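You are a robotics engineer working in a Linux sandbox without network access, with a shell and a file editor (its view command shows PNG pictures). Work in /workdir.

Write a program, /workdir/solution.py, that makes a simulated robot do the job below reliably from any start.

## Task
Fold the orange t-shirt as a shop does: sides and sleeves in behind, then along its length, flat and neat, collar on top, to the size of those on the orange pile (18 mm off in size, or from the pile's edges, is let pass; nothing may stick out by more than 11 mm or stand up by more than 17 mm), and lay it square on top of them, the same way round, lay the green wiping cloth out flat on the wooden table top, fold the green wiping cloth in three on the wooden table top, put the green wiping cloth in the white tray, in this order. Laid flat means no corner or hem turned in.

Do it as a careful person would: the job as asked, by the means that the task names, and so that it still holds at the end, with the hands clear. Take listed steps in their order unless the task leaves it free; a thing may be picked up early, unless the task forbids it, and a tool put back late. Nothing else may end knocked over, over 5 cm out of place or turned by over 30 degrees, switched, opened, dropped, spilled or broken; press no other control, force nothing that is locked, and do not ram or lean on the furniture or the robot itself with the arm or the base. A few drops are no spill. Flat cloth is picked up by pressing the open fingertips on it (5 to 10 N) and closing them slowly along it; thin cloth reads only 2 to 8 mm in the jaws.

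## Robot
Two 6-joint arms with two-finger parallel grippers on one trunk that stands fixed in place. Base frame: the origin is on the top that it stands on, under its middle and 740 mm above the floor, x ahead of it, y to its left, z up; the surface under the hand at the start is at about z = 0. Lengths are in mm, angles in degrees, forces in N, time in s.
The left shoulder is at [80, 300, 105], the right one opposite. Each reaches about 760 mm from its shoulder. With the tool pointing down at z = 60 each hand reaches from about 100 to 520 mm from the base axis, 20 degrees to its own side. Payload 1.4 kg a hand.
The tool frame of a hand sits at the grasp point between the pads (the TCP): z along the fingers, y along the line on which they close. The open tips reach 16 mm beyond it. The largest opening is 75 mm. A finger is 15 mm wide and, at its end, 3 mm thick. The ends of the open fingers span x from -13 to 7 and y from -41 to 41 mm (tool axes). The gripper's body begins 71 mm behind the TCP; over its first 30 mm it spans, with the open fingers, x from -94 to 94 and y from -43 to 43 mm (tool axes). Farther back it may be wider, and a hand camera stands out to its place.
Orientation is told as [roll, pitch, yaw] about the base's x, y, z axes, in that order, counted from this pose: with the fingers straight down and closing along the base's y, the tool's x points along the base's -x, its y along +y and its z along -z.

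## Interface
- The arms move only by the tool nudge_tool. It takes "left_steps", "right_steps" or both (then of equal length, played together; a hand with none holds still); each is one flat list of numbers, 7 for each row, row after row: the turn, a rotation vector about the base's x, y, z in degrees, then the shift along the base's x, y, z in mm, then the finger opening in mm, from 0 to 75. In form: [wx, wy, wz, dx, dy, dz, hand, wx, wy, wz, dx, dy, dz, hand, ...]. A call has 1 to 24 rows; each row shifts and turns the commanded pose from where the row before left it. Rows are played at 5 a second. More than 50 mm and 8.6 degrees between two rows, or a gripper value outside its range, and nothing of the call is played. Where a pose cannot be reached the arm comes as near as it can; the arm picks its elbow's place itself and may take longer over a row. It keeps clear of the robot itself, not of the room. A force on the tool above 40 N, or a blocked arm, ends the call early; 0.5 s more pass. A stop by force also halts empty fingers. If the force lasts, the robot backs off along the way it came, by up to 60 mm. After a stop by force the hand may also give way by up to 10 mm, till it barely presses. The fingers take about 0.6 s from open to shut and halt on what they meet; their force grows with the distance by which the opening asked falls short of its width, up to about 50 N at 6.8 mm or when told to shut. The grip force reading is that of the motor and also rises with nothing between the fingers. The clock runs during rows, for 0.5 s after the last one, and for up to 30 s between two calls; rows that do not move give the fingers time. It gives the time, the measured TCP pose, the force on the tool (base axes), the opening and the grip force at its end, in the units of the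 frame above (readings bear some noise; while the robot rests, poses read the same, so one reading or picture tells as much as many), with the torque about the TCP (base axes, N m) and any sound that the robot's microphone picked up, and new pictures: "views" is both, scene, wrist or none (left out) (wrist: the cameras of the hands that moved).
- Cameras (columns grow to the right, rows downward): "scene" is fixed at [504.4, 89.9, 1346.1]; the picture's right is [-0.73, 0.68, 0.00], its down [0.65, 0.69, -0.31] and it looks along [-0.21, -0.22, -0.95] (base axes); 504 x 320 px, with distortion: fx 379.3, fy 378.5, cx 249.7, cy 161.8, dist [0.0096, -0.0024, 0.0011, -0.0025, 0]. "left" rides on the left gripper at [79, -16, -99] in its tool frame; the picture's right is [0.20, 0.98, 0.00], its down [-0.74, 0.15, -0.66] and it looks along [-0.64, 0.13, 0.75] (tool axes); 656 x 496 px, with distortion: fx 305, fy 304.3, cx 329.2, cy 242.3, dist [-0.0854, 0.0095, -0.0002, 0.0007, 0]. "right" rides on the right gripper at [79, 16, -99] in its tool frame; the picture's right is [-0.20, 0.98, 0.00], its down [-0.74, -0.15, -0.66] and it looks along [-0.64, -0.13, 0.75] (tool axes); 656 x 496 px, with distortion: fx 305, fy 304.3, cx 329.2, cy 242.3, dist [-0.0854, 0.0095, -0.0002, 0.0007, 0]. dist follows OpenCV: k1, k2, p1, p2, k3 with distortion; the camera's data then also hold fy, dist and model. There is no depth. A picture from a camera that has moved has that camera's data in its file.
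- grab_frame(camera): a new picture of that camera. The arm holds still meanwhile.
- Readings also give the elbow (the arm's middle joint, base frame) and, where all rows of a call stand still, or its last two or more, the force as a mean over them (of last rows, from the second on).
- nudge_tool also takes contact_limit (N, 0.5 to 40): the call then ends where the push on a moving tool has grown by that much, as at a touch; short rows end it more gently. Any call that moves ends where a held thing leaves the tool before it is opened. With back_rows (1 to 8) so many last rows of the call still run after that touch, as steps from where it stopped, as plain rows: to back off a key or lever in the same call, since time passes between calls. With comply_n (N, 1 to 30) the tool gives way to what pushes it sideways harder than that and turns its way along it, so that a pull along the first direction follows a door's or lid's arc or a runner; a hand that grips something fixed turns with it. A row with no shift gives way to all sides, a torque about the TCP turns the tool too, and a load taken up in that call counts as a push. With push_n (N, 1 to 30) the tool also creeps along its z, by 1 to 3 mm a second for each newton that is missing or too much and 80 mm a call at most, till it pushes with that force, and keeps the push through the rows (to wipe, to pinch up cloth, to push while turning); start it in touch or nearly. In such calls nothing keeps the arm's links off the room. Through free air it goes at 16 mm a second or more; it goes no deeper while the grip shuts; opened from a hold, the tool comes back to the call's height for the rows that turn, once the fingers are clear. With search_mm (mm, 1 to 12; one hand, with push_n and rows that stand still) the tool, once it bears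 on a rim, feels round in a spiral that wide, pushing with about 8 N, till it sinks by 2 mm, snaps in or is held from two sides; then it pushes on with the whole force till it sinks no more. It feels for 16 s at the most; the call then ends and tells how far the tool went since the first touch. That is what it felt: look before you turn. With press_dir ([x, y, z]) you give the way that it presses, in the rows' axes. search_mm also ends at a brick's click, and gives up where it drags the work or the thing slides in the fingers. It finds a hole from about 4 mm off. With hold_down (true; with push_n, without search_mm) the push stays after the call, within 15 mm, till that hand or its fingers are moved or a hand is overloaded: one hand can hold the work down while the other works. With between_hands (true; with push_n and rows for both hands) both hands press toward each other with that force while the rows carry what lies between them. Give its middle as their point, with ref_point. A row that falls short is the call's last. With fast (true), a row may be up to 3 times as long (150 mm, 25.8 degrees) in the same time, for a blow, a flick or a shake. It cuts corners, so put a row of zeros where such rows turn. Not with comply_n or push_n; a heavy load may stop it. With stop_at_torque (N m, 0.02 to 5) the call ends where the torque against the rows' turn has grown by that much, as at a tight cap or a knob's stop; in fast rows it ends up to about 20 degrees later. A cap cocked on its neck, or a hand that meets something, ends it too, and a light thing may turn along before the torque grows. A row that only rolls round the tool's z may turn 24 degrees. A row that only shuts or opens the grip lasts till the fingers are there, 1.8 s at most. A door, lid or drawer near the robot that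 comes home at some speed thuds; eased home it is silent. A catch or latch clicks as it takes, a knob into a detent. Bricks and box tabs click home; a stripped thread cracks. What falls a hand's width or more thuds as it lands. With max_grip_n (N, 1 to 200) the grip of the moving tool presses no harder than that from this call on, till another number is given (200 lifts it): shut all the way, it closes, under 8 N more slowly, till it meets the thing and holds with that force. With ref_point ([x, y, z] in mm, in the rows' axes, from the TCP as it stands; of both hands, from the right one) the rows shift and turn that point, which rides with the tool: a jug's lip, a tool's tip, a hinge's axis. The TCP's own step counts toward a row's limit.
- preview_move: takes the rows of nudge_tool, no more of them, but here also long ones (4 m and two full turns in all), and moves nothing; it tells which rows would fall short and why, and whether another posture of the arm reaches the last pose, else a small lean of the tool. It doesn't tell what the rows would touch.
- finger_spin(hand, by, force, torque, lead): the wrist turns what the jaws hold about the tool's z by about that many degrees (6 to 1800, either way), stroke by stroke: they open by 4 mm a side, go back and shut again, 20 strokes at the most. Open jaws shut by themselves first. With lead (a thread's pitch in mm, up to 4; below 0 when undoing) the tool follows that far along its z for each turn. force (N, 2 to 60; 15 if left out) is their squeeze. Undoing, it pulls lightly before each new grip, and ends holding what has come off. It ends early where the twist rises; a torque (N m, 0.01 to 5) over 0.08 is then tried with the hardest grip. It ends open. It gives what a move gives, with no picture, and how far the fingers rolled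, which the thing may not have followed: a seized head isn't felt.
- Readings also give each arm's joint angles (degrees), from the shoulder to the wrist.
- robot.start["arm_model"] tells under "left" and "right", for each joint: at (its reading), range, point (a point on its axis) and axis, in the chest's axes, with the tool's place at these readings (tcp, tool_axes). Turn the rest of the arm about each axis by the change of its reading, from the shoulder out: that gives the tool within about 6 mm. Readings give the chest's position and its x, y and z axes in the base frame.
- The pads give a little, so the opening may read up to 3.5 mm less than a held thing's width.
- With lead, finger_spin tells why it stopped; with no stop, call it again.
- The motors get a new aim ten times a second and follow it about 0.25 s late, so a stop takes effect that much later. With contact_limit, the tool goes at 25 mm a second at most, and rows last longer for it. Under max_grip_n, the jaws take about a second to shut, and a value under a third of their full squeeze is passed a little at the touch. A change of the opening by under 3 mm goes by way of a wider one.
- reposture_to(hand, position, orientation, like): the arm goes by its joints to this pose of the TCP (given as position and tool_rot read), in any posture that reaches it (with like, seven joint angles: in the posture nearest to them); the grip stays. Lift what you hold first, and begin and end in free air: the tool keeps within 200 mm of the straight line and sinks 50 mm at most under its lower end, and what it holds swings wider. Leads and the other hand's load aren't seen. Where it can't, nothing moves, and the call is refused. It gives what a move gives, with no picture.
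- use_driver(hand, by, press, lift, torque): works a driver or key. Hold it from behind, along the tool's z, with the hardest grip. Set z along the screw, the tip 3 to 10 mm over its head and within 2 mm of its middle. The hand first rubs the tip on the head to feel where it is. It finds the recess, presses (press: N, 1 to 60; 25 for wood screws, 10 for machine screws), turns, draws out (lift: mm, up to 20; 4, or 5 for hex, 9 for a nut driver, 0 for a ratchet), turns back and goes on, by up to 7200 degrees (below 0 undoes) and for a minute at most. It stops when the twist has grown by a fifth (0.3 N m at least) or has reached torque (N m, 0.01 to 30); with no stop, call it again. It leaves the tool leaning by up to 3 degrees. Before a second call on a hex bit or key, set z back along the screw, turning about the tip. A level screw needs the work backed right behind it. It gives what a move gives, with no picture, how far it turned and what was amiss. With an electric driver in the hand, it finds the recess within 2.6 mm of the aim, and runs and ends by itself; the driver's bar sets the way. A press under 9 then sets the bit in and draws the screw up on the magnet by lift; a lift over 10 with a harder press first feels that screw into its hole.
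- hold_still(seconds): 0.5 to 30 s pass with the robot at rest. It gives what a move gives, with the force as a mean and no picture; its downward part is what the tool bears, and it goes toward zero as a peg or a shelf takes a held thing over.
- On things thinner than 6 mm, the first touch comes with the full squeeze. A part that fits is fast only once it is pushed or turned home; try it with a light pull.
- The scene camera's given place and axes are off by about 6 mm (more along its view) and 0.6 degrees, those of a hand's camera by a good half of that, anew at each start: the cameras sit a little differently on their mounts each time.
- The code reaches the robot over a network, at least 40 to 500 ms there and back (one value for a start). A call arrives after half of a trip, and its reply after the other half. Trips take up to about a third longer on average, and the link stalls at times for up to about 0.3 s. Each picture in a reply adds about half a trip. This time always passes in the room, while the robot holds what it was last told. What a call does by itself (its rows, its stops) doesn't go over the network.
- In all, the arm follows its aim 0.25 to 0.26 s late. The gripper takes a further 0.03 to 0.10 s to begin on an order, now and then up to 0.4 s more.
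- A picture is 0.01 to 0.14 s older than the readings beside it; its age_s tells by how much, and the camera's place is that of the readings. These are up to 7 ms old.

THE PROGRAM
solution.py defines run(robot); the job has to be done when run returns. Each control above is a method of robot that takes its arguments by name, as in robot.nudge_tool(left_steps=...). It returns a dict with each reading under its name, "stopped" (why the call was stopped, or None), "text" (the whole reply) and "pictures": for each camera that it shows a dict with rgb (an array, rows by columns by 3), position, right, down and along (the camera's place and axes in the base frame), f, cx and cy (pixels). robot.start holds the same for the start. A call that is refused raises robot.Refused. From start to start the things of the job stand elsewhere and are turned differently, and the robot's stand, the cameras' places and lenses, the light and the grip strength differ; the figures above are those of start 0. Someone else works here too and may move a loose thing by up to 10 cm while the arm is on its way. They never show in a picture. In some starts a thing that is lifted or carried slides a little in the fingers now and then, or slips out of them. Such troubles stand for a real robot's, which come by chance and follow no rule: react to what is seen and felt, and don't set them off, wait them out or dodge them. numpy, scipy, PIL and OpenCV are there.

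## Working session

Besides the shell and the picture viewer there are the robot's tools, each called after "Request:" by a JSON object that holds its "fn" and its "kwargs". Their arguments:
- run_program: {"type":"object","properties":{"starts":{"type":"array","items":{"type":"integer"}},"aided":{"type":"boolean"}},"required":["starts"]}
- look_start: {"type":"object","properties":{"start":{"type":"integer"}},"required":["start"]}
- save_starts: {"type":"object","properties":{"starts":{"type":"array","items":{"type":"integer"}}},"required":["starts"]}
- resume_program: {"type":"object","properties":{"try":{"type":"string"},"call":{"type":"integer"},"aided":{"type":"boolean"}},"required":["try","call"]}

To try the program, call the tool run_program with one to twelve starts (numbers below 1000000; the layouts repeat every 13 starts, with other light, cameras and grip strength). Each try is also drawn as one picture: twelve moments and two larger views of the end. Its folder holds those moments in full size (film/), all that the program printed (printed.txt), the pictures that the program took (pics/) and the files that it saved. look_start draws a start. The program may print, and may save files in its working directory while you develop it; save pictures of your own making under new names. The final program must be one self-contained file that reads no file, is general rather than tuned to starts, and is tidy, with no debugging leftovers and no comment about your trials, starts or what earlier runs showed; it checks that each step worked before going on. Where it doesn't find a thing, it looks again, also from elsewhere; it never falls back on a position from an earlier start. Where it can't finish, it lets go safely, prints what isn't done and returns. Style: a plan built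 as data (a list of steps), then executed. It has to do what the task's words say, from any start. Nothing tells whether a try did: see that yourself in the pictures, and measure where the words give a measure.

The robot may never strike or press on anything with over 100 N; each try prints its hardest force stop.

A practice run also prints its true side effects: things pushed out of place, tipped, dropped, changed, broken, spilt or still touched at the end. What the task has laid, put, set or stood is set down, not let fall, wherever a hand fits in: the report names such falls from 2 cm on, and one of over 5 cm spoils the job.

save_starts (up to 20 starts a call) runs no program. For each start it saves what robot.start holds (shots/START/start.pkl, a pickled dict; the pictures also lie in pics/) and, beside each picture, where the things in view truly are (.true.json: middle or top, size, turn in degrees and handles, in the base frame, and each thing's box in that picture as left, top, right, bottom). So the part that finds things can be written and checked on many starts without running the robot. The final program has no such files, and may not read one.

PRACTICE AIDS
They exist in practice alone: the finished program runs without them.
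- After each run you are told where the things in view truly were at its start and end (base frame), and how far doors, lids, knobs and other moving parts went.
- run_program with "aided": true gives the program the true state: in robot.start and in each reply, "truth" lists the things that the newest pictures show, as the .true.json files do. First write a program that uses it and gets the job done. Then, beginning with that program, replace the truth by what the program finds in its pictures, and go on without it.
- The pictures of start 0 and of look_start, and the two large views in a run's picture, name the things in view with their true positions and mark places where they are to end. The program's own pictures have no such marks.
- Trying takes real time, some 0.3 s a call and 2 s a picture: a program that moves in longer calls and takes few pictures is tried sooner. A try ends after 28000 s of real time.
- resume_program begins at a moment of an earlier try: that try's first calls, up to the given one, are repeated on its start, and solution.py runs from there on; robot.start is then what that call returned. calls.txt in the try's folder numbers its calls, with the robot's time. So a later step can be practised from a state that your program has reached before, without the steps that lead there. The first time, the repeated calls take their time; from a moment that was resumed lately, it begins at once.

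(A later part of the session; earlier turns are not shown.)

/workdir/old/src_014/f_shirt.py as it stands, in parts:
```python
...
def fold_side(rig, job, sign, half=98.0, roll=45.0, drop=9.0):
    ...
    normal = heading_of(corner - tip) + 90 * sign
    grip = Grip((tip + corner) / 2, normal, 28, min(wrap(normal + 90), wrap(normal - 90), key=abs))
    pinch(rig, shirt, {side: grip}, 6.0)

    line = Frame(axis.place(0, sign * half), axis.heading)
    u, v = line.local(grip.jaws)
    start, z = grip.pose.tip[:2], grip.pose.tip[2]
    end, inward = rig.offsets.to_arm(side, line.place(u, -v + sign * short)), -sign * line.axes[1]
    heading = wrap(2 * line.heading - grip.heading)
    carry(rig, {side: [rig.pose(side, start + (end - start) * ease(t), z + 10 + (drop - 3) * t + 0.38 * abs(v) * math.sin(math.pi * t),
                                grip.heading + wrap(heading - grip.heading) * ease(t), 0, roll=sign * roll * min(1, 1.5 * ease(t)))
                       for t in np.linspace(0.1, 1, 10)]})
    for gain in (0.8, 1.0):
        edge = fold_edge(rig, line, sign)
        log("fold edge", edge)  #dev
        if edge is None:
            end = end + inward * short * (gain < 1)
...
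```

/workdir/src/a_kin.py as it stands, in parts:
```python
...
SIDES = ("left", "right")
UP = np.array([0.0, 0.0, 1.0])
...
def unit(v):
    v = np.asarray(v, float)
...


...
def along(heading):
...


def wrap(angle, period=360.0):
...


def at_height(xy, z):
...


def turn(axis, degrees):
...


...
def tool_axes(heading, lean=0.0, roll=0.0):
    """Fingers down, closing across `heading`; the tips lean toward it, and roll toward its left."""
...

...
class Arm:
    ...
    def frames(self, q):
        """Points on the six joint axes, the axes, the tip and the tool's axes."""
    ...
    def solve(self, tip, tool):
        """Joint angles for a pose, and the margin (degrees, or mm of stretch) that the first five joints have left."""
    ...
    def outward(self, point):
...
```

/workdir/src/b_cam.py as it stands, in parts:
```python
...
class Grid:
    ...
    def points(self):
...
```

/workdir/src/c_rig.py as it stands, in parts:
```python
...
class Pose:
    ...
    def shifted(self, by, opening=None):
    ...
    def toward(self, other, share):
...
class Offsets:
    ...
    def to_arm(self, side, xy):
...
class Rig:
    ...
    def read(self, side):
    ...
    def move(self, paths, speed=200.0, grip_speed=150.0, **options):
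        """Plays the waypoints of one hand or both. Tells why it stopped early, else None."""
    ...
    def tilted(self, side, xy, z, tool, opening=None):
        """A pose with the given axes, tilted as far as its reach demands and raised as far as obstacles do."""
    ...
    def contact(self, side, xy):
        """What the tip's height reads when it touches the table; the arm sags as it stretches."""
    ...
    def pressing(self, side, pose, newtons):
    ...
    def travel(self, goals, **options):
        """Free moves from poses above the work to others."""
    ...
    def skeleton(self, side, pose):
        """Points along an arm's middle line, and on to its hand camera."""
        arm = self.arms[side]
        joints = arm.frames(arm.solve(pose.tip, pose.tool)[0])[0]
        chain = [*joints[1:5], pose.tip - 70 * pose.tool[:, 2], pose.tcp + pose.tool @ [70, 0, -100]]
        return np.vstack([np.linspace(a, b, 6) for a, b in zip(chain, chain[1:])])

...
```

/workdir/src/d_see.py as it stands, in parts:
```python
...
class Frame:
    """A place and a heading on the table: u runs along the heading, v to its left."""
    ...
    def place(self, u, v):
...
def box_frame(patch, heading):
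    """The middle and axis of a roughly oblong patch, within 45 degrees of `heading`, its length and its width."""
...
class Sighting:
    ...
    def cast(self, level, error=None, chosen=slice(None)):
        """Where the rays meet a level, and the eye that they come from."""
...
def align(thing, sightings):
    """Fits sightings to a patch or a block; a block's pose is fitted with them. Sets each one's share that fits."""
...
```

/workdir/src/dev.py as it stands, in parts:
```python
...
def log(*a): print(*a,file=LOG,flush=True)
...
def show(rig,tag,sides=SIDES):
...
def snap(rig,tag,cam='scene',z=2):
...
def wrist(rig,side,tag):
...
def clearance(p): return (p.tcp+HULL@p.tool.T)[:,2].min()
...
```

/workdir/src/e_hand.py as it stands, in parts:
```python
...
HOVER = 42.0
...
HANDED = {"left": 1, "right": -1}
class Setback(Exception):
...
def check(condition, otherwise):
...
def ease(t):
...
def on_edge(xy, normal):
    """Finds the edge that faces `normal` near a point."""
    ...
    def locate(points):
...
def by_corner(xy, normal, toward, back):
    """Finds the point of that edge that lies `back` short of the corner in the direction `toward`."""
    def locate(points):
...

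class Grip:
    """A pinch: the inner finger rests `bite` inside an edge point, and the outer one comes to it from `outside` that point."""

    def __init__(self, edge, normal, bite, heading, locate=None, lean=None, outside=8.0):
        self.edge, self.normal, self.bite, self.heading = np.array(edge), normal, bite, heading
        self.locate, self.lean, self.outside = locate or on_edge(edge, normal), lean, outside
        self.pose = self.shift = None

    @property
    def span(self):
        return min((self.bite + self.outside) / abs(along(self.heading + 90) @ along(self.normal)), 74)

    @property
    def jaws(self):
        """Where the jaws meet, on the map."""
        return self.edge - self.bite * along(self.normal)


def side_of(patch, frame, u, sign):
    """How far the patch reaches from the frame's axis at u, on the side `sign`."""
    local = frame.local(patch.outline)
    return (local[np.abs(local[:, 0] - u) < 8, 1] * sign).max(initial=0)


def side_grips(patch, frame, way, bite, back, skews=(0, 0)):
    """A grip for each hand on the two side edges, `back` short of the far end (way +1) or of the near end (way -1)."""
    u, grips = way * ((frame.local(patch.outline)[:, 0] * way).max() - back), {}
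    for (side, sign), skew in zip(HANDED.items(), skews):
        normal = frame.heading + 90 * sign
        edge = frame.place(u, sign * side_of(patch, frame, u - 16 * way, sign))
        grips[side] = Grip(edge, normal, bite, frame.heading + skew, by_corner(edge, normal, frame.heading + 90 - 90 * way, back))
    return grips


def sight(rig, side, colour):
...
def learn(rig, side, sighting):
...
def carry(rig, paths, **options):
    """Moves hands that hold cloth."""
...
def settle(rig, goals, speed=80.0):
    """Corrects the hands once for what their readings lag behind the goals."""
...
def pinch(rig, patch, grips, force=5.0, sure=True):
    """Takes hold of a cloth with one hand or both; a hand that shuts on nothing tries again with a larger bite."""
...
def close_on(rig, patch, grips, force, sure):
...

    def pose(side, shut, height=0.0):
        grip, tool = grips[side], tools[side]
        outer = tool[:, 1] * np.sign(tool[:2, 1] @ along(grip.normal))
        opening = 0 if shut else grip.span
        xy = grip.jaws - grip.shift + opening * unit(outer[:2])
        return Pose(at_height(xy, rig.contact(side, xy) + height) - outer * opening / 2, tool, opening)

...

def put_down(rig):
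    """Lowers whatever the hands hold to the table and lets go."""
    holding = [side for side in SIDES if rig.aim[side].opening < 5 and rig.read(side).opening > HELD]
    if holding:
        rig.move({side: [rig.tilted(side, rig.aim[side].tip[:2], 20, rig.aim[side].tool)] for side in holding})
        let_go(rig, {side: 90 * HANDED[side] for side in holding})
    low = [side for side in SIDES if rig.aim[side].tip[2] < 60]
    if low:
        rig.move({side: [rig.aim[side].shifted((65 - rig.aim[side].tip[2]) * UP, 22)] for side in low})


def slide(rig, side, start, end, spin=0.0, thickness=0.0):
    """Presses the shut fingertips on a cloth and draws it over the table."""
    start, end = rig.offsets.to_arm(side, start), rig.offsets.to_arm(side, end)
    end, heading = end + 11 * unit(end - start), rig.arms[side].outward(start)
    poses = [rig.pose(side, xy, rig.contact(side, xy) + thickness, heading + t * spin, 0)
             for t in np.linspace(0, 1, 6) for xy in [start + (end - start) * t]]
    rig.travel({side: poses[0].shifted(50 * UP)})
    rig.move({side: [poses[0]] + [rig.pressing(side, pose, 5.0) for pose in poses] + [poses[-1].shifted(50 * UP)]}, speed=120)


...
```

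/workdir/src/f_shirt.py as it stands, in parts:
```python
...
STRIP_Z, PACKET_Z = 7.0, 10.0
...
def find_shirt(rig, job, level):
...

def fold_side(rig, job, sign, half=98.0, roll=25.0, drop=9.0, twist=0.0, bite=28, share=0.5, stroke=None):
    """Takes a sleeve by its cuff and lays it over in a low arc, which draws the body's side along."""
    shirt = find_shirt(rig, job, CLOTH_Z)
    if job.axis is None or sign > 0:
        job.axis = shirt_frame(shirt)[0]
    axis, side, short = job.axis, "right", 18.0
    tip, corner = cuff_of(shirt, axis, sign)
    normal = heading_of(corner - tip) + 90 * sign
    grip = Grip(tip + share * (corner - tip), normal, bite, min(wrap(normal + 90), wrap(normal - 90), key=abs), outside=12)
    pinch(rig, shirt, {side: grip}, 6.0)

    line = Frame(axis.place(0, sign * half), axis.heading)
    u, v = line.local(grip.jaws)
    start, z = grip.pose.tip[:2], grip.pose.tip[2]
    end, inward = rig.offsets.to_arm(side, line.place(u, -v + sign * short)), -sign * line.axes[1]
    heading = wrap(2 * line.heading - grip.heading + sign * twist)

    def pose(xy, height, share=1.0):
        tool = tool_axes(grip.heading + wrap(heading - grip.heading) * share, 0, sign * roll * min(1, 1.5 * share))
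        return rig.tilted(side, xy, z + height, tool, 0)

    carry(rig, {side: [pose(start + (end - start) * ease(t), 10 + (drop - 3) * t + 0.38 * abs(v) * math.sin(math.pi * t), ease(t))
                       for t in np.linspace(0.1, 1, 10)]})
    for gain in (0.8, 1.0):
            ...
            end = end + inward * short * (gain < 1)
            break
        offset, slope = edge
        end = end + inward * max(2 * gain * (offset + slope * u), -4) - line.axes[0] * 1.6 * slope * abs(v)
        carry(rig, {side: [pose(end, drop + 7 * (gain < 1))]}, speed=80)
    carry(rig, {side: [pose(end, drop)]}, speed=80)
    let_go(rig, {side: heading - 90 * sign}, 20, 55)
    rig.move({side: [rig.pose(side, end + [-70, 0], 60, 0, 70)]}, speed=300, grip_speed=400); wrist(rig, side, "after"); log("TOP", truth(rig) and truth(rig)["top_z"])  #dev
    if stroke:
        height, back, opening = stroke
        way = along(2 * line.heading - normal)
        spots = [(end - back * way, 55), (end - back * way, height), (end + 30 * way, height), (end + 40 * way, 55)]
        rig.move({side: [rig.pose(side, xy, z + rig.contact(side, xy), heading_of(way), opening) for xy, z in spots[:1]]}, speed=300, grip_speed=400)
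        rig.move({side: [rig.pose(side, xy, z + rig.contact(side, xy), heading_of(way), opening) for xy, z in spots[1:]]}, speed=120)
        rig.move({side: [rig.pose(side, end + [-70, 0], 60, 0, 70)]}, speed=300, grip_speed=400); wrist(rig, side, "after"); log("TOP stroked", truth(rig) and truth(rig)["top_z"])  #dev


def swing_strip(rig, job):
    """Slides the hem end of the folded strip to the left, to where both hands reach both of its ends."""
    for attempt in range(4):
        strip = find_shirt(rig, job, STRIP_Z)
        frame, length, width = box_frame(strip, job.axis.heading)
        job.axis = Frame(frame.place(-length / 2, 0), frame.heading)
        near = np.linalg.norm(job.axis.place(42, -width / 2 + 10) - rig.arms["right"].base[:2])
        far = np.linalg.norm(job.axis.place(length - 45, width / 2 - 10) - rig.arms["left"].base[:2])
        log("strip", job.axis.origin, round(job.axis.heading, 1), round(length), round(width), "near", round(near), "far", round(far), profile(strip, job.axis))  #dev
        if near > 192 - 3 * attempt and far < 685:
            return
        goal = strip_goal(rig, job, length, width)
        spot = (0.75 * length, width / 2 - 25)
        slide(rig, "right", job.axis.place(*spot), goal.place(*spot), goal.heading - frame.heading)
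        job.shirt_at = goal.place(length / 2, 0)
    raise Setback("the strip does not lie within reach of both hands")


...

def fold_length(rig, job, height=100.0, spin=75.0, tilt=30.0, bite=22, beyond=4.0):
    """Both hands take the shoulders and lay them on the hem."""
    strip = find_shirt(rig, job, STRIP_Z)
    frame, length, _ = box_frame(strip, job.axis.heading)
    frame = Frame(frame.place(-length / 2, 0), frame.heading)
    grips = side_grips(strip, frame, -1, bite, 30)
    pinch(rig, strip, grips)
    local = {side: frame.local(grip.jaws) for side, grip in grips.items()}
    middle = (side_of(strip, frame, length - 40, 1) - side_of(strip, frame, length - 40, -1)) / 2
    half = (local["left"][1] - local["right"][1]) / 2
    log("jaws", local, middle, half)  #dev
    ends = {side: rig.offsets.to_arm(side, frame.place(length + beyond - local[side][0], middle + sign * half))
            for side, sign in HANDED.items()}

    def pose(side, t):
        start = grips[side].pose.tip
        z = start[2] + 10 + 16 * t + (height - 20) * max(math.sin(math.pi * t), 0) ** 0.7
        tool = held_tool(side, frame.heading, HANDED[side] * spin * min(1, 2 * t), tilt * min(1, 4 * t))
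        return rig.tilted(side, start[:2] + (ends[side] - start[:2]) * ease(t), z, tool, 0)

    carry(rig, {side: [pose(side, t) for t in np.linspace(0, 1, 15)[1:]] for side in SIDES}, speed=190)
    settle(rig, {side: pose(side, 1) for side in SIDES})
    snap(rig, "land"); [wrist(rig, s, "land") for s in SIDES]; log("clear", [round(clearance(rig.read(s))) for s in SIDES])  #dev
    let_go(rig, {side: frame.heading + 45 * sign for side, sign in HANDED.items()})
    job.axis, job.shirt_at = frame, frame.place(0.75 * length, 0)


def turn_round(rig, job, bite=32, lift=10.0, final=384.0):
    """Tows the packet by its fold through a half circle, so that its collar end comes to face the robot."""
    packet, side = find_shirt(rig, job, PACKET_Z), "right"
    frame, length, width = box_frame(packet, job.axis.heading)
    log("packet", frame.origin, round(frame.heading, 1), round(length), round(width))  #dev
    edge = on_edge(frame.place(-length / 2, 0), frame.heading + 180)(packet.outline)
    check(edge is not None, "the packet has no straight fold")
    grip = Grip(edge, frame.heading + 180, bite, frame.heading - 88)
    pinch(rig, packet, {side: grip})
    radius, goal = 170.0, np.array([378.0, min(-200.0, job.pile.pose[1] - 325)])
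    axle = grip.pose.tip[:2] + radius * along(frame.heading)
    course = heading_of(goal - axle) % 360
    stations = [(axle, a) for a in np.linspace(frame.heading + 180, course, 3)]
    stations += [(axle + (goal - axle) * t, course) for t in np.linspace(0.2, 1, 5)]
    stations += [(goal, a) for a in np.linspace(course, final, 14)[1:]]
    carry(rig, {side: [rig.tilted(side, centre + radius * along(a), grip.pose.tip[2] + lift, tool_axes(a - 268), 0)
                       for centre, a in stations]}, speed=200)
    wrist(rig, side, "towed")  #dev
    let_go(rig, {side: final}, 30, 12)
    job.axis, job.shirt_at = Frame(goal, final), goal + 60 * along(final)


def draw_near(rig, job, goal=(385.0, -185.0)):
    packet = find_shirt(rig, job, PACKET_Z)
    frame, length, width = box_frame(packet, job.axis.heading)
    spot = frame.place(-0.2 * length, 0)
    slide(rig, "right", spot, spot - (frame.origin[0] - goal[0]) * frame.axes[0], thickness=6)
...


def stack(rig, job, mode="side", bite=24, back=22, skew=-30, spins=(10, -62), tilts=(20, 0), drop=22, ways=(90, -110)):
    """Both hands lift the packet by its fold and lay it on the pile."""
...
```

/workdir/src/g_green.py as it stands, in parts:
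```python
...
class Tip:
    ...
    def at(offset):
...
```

View /workdir/v/a.png

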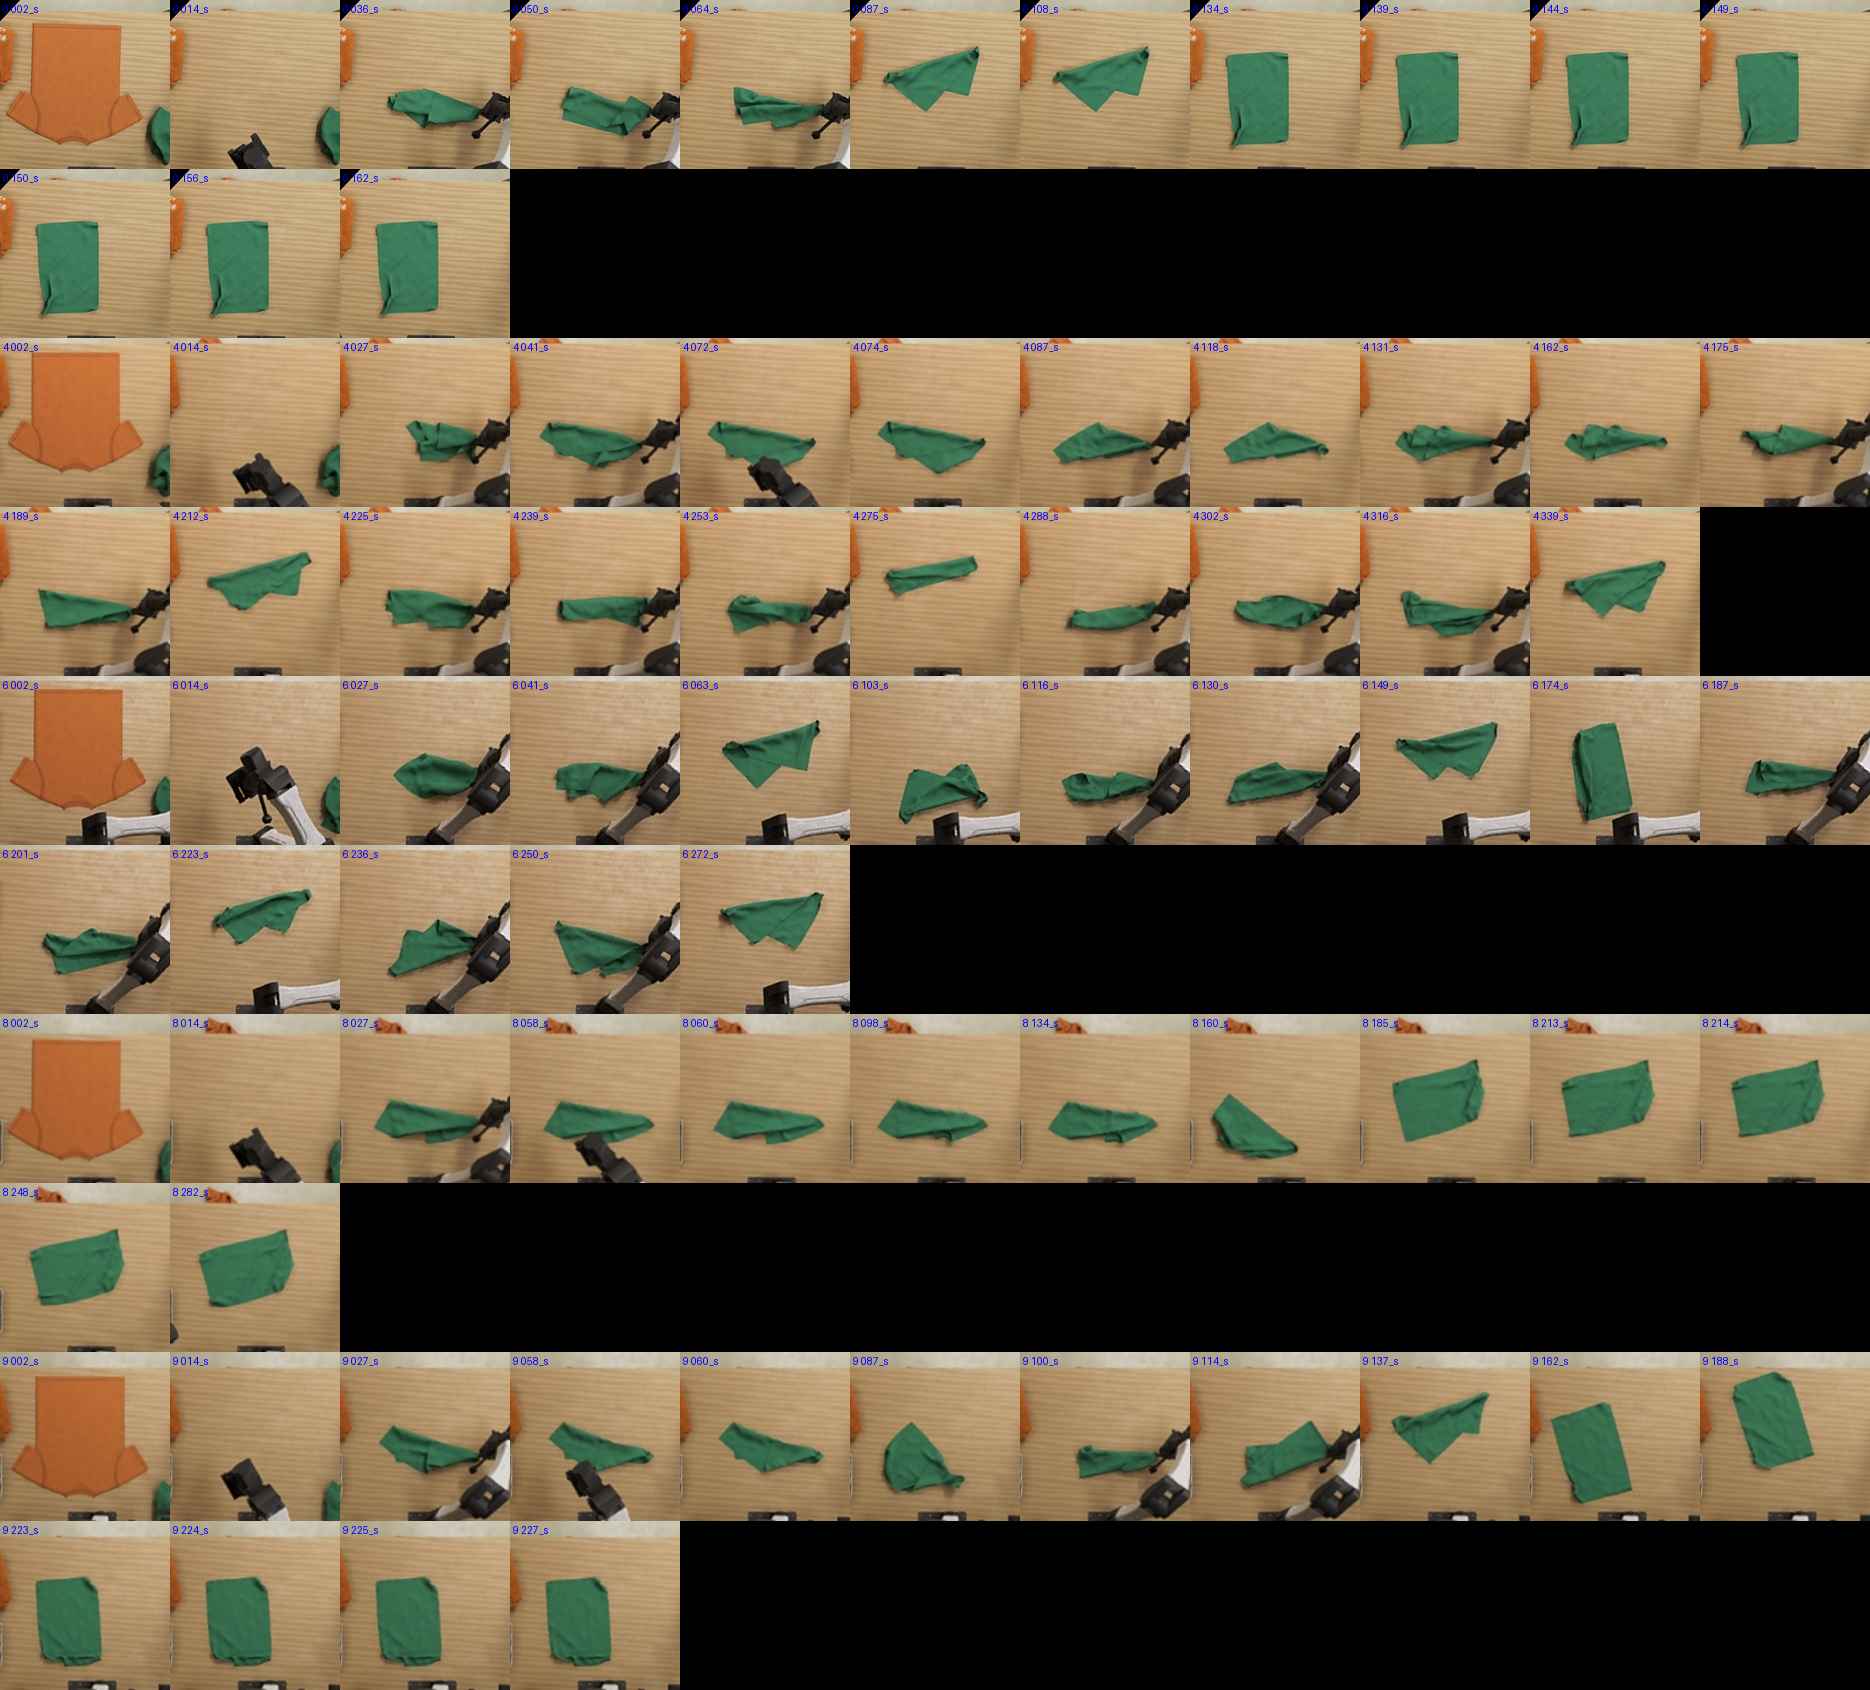

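```bash
cd /workdir; mkdir -p old/r16 && cp src/*.py old/r16/
python3 - <<'EOF'
import re
def sub(path, old, new, count=1):
    s=open(path).read(); assert old in s, (path, old[:60]); open(path,'w').write(s.replace(old,new,count))

# ---- rig
sub('src/c_rig.py','''        joints = arm.frames(arm.solve(pose.tip, pose.tool)[0])[0]
        chain = [*joints[1:5], pose.tip - 70 * pose.tool[:, 2], pose.tcp + pose.tool @ [70, 0, -100]]
''','''        joints, axes, _, _ = arm.frames(arm.solve(pose.tip, pose.tool)[0])
        motor = joints[4] - 45 * axes[4] * arm.mirror[1, 1]
        chain = [*joints[1:5], motor, joints[4], pose.tip - 70 * pose.tool[:, 2], pose.tcp + pose.tool @ [55, 0, -100]]
''')

# ---- hand
p='src/e_hand.py'
s=open(p).read()
a=s.index('class Grip:'); b=s.index('def side_of(')
s=s[:a]+'''class Grip:
    """A pinch: the inner finger rests `bite` inside an edge point, and the outer one comes to it from `outside` that point.

    The hand rolls by up to `scoop` so that the outer finger stays on the table while the inner one is `thickness` above it.
    """

    def __init__(self, edge, normal, bite, heading, locate=None, lean=None, outside=8.0, thickness=4.0, scoop=15.0):
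        self.edge, self.normal, self.bite, self.heading = np.array(edge), normal, bite, heading
        self.locate, self.lean, self.outside = locate or on_edge(edge, normal), lean, outside
        self.thickness, self.scoop = thickness, scoop
        self.pose = self.shift = None

    @property
    def span(self):
        return min((self.bite + self.outside) / abs(along(self.heading + 90) @ along(self.normal)), 74)

    @property
    def jaws(self):
        """Where the jaws meet, on the map."""
        return self.edge - self.bite * along(self.normal)


'''+s[b:]
s=s.replace('''def side_grips(patch, frame, way, bite, back, skews=(0, 0)):
    """A grip for each hand on the two side edges, `back` short of the far end (way +1) or of the near end (way -1)."""
    u, grips = way * ((frame.local(patch.outline)[:, 0] * way).max() - back), {}
    for (side, sign), skew in zip(HANDED.items(), skews):
        normal = frame.heading + 90 * sign
        edge = frame.place(u, sign * side_of(patch, frame, u - 16 * way, sign))
        grips[side] = Grip(edge, normal, bite, frame.heading + skew, by_corner(edge, normal, frame.heading + 90 - 90 * way, back))
    return grips
''','''def side_grips(patch, frame, bite, back, **style):
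    """A grip for each hand on the two side edges, `back` short of the near end."""
    u, grips = frame.local(patch.outline)[:, 0].min() + back, {}
    for side, sign in HANDED.items():
        normal = frame.heading + 90 * sign
        edge = frame.place(u, sign * side_of(patch, frame, u + 16, sign))
        grips[side] = Grip(edge, normal, bite, frame.heading, by_corner(edge, normal, frame.heading + 180, back), **style)
    return grips


def end_grips(patch, frame, length, way, apart, bite, **style):
    """A grip for each hand on the far edge (way +1) or the near edge (way -1), with the cameras outward."""
    normal, grips = frame.heading + 90 - 90 * way, {}
    for side, sign in HANDED.items():
        edge = on_edge(frame.place(way * length / 2, sign * apart / 2), normal)(patch.outline)
        check(edge is not None, "the cloth has no straight edge to take it by")
        grips[side] = Grip(edge, normal, bite, frame.heading - 90 * sign, **style)
    return grips
''')
a=s.index('    def pose(side, shut, height=0.0):'); b=s.index('def put_down(')
s=s[:a]+'''    def pose(side, share=0.0, height=0.0):
        grip, tool = grips[side], tools[side]
        opening, sign = grip.span * (1 - share), np.sign(tool[:2, 1] @ along(grip.normal))
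        roll = min(math.degrees(math.asin(min(grip.thickness / max(opening, 1), 1))), grip.scoop)
        tool = turn(np.cross(UP, sign * tool[:, 1]), max(roll + math.degrees(math.asin(sign * tool[2, 1])), 0)) @ tool
        outer = sign * tool[:, 1]
        xy = grip.jaws - grip.shift + opening * outer[:2]
        return Pose(at_height(xy, rig.contact(side, xy) + height) - outer * opening / 2, tool, opening)

    stop = rig.travel({side: pose(side, 0, HOVER) for side in grips})
    show(rig, "above", grips)  #dev
    check(stop is None, stop)
    for side, grip in grips.items():
        sighting = sight(rig, side, patch.colour)
        align(patch, [sighting])
        if sure:
            learn(rig, side, sighting)
        edge = grip.locate(sighting.cast(patch.level)[0])
        log("edge", side, grip.edge, edge, "head", round(grip.heading), "lean", grip.lean, "normal", round(grip.normal))  #dev
        check(edge is not None or sighting.fit > 0.6 or not sure, "the cloth is not where it was seen")
        grip.edge, grip.shift = grip.edge if edge is None else edge, sighting.shift
    rig.move({side: [pose(side, 0, 26), pose(side, 0, 14)] for side in grips})
    lag = {side: np.clip(rig.read(side).tip - rig.aim[side].tip, -12, 12) * [1, 1, 0] for side in grips}
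    rig.move({side: [pose(side).shifted(-lag[side]), rig.pressing(side, pose(side).shifted(-lag[side]), 0.8 * force)] for side in grips})
    show(rig, "press", grips); [wrist(rig, s, "press") for s in grips if SEE]  #dev
    shares = np.linspace(0, 1, math.ceil(min(grip.span for grip in grips.values()) / 6) + 1)[1:]
    rig.move({side: [rig.pressing(side, pose(side, share).shifted(-lag[side]), force) for share in shares] for side in grips}, speed=400)
    show(rig, "shut", grips); [wrist(rig, s, "shut") for s in grips if SEE]  #dev
    for side, grip in grips.items():
        grip.pose = pose(side, 1)
    rig.move({side: [grip.pose.shifted(8 * UP)] for side, grip in grips.items()})
    show(rig, "held", grips)  #dev


def let_go(rig, ways, opening=22.0, slide=30.0):
    """Opens each hand, its lower finger staying put, and draws it away: first level toward the heading given, then up."""
    def path(side):
        start, way = rig.aim[side], at_height(along(ways[side]), 0)
        rise = abs(start.tool[2, 1]) * opening / 2
        return [start.shifted(way + rise * UP, opening), start.shifted(slide * way + (rise + 2) * UP, opening),
                start.shifted((slide + 6) * way + 55 * UP, opening)]

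    if rig.move({side: path(side) for side in ways}, grip_speed=60, speed=120):
        rig.move({side: path(side) for side in ways}, grip_speed=60, speed=120)
    show(rig, "free", ways)  #dev


'''+s[b:]
a=s.index('def slide(')
s=s[:a]+'''def slide(rig, side, route, spin=0.0, thickness=0.0):
    """Presses the shut fingertips on a cloth and draws it over the table along a route of map points."""
    route = [rig.offsets.to_arm(side, xy) for xy in route]
    route = route[:1] + [b + 11 * unit(b - a) for a, b in zip(route, route[1:])]
    spots = route[:1] + [xy for a, b in zip(route, route[1:]) for xy in np.linspace(a, b, 6)[1:]]
    heading = rig.arms[side].outward(route[0])
    poses = [rig.pose(side, xy, rig.contact(side, xy) + thickness, heading + spin * k / (len(spots) - 1), 0) for k, xy in enumerate(spots)]
    rig.travel({side: poses[0].shifted(50 * UP)})
    rig.move({side: [poses[0]] + [rig.pressing(side, pose, 5.0) for pose in poses] + [poses[-1].shifted(50 * UP)]}, speed=120)


def held_tool(side, heading, spin=0.0, tilt=0.0):
    """A hand on a side edge, turned about the upright by `spin` and leaning outward by `tilt`."""
    return turn(at_height(along(heading), 0), -HANDED[side] * tilt) @ tool_axes(heading + spin)


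def end_tool(side, heading, roll):
    """A hand on an end edge, its fingertips rolled toward the heading."""
    return tool_axes(heading - 90 * HANDED[side], 0, roll * HANDED[side])


class Berth:
    """Where a folded cloth is to be laid: on a block, at the height `top`, by hands on its far edge (way +1) or near edge."""

    def __init__(self, block, top, thickness, way, roll, offset=(0.0, 0.0)):
        self.block, self.top, self.thickness, self.way, self.roll = block, top, thickness, way, roll
        self.offset, self.shifts = offset, {}

    def pose(self, rig, side, u, v, z, opening=0):
        xy = self.block.frame.place(u + self.offset[0], v + self.offset[1])
        xy = xy - self.shifts.get(side, rig.offsets.at(side, xy)[0])
        tool = end_tool(side, self.block.frame.heading, -self.way * self.roll)
        return rig.tilted(side, xy, self.top + z + rig.contact(side, xy), tool, opening)

    def survey(self, rig, u, v):
        """Each hand looks at the block from just above the place where it will let go."""
        goals = {side: self.pose(rig, side, u, sign * v, self.thickness + 45, 70) for side, sign in HANDED.items()}
        rig.travel({side: rig.tilted(side, goal.tip[:2] + [-20, -40], goal.tip[2] + 60, goal.tool, 70) for side, goal in goals.items()})
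        stop = rig.travel(goals)
        show(rig, "survey")  #dev
        check(stop is None, stop)
        sightings = {side: sight(rig, side, self.block.colour) for side in SIDES}
        align(self.block, list(sightings.values()))
        log("block", self.block.pose, [t for t in rig.reply.get("truth", []) if t["name"].startswith(("folded", "white"))][:1])  #dev
        for side, sighting in sightings.items():
            learn(rig, side, sighting)
            self.shifts[side] = sighting.shift
        rig.travel({side: rig.tilted(side, xy, 150, end_tool(side, 10, 0), 70) for side, xy in (("left", (380, -70)), ("right", (400, -260)))})


def hand_over(rig, grips, frame, length, berth, overhang, dip, drop):
    """Lifts a folded cloth by one end till it hangs, sets its free end on the berth and lays it down from there."""
    way = berth.way
    local = {side: frame.local(grip.jaws) * [way, 1] for side, grip in grips.items()}
    hang = length / 2 + np.mean([at[0] for at in local.values()])
    high = berth.top + hang + 30
    log("jaws", local, "hang", round(hang))  #dev

    def lifted(side, share, z):
        start = grips[side].pose
        tool = start.toward(Pose(start.tip, end_tool(side, frame.heading, -way * berth.roll), 0), share).tool
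        return rig.tilted(side, start.tip[:2] - way * 0.6 * hang * share ** 2 * along(frame.heading), z, tool, 0)

    def laid(side, s, z):
        return berth.pose(rig, side, way * (local[side][0] - hang + s), local[side][1], z)

    def reached(s, z):
        return all(rig.arms[side].solve(pose.tip, pose.tool)[1] > 2.5 for side in grips for pose in [laid(side, s, z)])

    carry(rig, {side: [lifted(side, share, 15 + share * hang) for share in (0.25, 0.5, 0.75, 1)] + [lifted(side, 1, high)]
                for side in grips}, speed=170)
    snap(rig, "hang"); [wrist(rig, s, "hang") for s in grips]  #dev
    rig.obstacles[berth.block] = berth.top + berth.thickness
    first = next((s for s in np.arange(-overhang, 60, 4.0) if reached(s, hang + 14)), 60)
    log("first", first)  #dev
    carry(rig, {side: [laid(side, hang / 2, hang + 32), laid(side, first, hang + (30 if first < 0 else 16))] for side in grips}, speed=200)
    path = [(first + 6, hang - dip - max(first, 0))]
    path += [tuple(p) for p in np.linspace(path[-1], (hang - 12, drop + 6), 6)[1:]] + [(hang, drop)]
    carry(rig, {side: [laid(side, s, z) for s, z in path] for side in grips}, speed=130)
    settle(rig, {side: laid(side, hang, drop) for side in grips})
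    snap(rig, "laid", z=berth.top); [wrist(rig, s, "laid") for s in grips]  #dev
'''
open(p,'w').write(s)

# ---- shirt
p='src/f_shirt.py'
s=open(p).read()
s=s.replace('def fold_side(rig, job, sign, half=98.0, roll=25.0, drop=9.0, twist=0.0, bite=28, share=0.5, stroke=None):','def fold_side(rig, job, sign, drop, half=100.0, roll=25.0, bite=28, thickness=3.0):')
s=s.replace('Grip(tip + share * (corner - tip), normal, bite, min(wrap(normal + 90), wrap(normal - 90), key=abs), outside=12)','Grip((tip + corner) / 2, normal, bite, min(wrap(normal + 90), wrap(normal - 90), key=abs), outside=12, thickness=thickness, scoop=10)')
s=s.replace('wrap(2 * line.heading - grip.heading + sign * twist)','wrap(2 * line.heading - grip.heading)')
a=s.index('    if stroke:'); b=s.index('def swing_strip(')
s=s[:a]+'\n\n'+s[b:]
s=s.replace('slide(rig, "right", job.axis.place(*spot), goal.place(*spot), goal.heading - frame.heading)','slide(rig, "right", [job.axis.place(*spot), goal.place(*spot)], goal.heading - frame.heading)')
a=s.index('def fold_length('); b=s.index('def turn_round(')
s=s[:a]+'''def hem_ahead(rig, side, frame, u, v):
    """How far beyond u a hand's camera sees the hem, by that hand's own readings; None if it does not see it."""
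    sighting = sight(rig, side, "orange")
    local = (frame.local(sighting.cast(STRIP_Z)[0] - sighting.shift) - [u, v]) * [1, HANDED[side]]
    near = local[(np.abs(local[:, 0]) < 30) & (local[:, 1] > -70) & (local[:, 1] < 8), 0]
    return float(np.median(near)) if len(near) >= 25 else None


def fold_length(rig, job, height=100.0, spin=75.0, tilt=30.0, bite=22, beyond=14.0, thickness=5.0, back=30, away=45, release=(22, 30)):
    """Both hands take the shoulders and lay them on the hem."""
    strip = find_shirt(rig, job, STRIP_Z)
    frame, length, _ = box_frame(strip, job.axis.heading)
    frame = Frame(frame.place(-length / 2, 0), frame.heading)
    grips = side_grips(strip, frame, bite, back, thickness=thickness)
    pinch(rig, strip, grips)
    local = {side: frame.local(grip.jaws) for side, grip in grips.items()}
    middle = (side_of(strip, frame, length - 40, 1) - side_of(strip, frame, length - 40, -1)) / 2
    half = (local["left"][1] - local["right"][1]) / 2
    log("jaws", local, middle, half)  #dev
    hems = {side: rig.offsets.to_arm(side, frame.place(length, middle + sign * half)) for side, sign in HANDED.items()}

    def pose(side, t):
        start, end = grips[side].pose.tip, hems[side] + (beyond - local[side][0]) * frame.axes[0]
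        z = start[2] + 10 + 16 * t + (height - 20) * max(math.sin(math.pi * t), 0) ** 0.7
        lean = tilt * min(1, 4 * t) * (1 if side == "right" else min(1, 2.5 * (1 - t)))
        tool = held_tool(side, frame.heading, HANDED[side] * spin * min(1, 2 * t), lean)
        return rig.tilted(side, start[:2] + (end - start[:2]) * ease(t), z, tool, 0)

    carry(rig, {side: [pose(side, t) for t in np.linspace(0, 0.74, 11)[1:]] for side in SIDES}, speed=190)
    seen = {side: hem_ahead(rig, side, frame, *frame.local(hems[side])) for side in SIDES}
    log("hem", seen)  #dev
    known = [gap for gap in seen.values() if gap is not None] or [0.0]
    for side, gap in seen.items():
        hems[side] += (np.mean(known) if gap is None else gap) * frame.axes[0]
    carry(rig, {side: [pose(side, t) for t in np.linspace(0.74, 1, 5)[1:]] for side in SIDES}, speed=150)
    settle(rig, {side: pose(side, 1) for side in SIDES})
    [wrist(rig, s, "land") for s in SIDES]; log("clear", [round(clearance(rig.read(s))) for s in SIDES])  #dev
    let_go(rig, {"left": frame.heading, "right": frame.heading - away}, *release)
    [wrist(rig, s, "landed") for s in SIDES]  #dev
    job.axis, job.shirt_at = frame, frame.place(0.75 * length, 0)


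'''+s[b:]
a=s.index('def draw_near(')
s=s[:a]+'''def stack(rig, job, bite=30, outside=10, thickness=9, scoop=45, roll=45, apart=144, drop=12, overhang=12, dip=12, release=(36, 35)):
    """Both hands lift the packet by all the layers of its collar end and lay it on the pile."""
    packet = find_shirt(rig, job, PACKET_Z)
    frame, length, width = box_frame(packet, job.axis.heading)
    log("packet", frame.origin, round(frame.heading, 1), round(length), round(width))  #dev
    berth = Berth(job.pile, job.pile_top, 26, -1, roll)
    berth.survey(rig, -95, apart / 2)
    grips = end_grips(packet, frame, length, -1, apart, bite, outside=outside, thickness=thickness, scoop=scoop)
    pinch(rig, packet, grips, 6.0)
    hand_over(rig, grips, frame, length, berth, overhang, dip, drop)
    let_go(rig, dict.fromkeys(SIDES, job.pile.frame.heading + 180), *release)
    [wrist(rig, s, "freed") for s in SIDES]; rig.travel({s: rig.pose(s, job.pile.frame.place(-110, g * 110), 170, None, 70) for s, g in HANDED.items()}); [wrist(rig, s, "done") for s in SIDES]  #dev
'''
open(p,'w').write(s)
EOF
grep -n "def \|^class " src/g_green.py
```

```text
12:class Tip:
15:    def __init__(self, xy, normal, angle=90.0, square=1.0):
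19:def tips_of(patch):
23:    def at(offset):
26:    def angle(a, b):
39:def green_in(rig, picture):
47:def find_green(rig, job):
49:    def aside():
62:def tip_grips(rig, side, tip, prefer=None, outside=None):
84:def pair_grips(rig, tips, prefer, outside=None):
94:def best_pair(rig, cloth):
117:def lay_by_two(rig, grips, way):
126:    def poses(centre, z, width, share=1.0):
133:    def follow(rows, speed):
136:    def course(width):
164:def unpinch(rig, ways, opening=30.0):
178:def trail(rig, cloth, grip):
198:def open_up(rig, cloth):
219:def spread(rig, cloth, grips):
226:def lies_flat(cloth):
233:def lay_flat(rig, job, rounds=6):
248:def end_grips(rig, frame, length, width, way, outside=None):
257:def fold_third(rig, job, way):
269:    def pose(side, t):
283:def find_tray(rig, picture):
293:def into_tray(rig, job):
```

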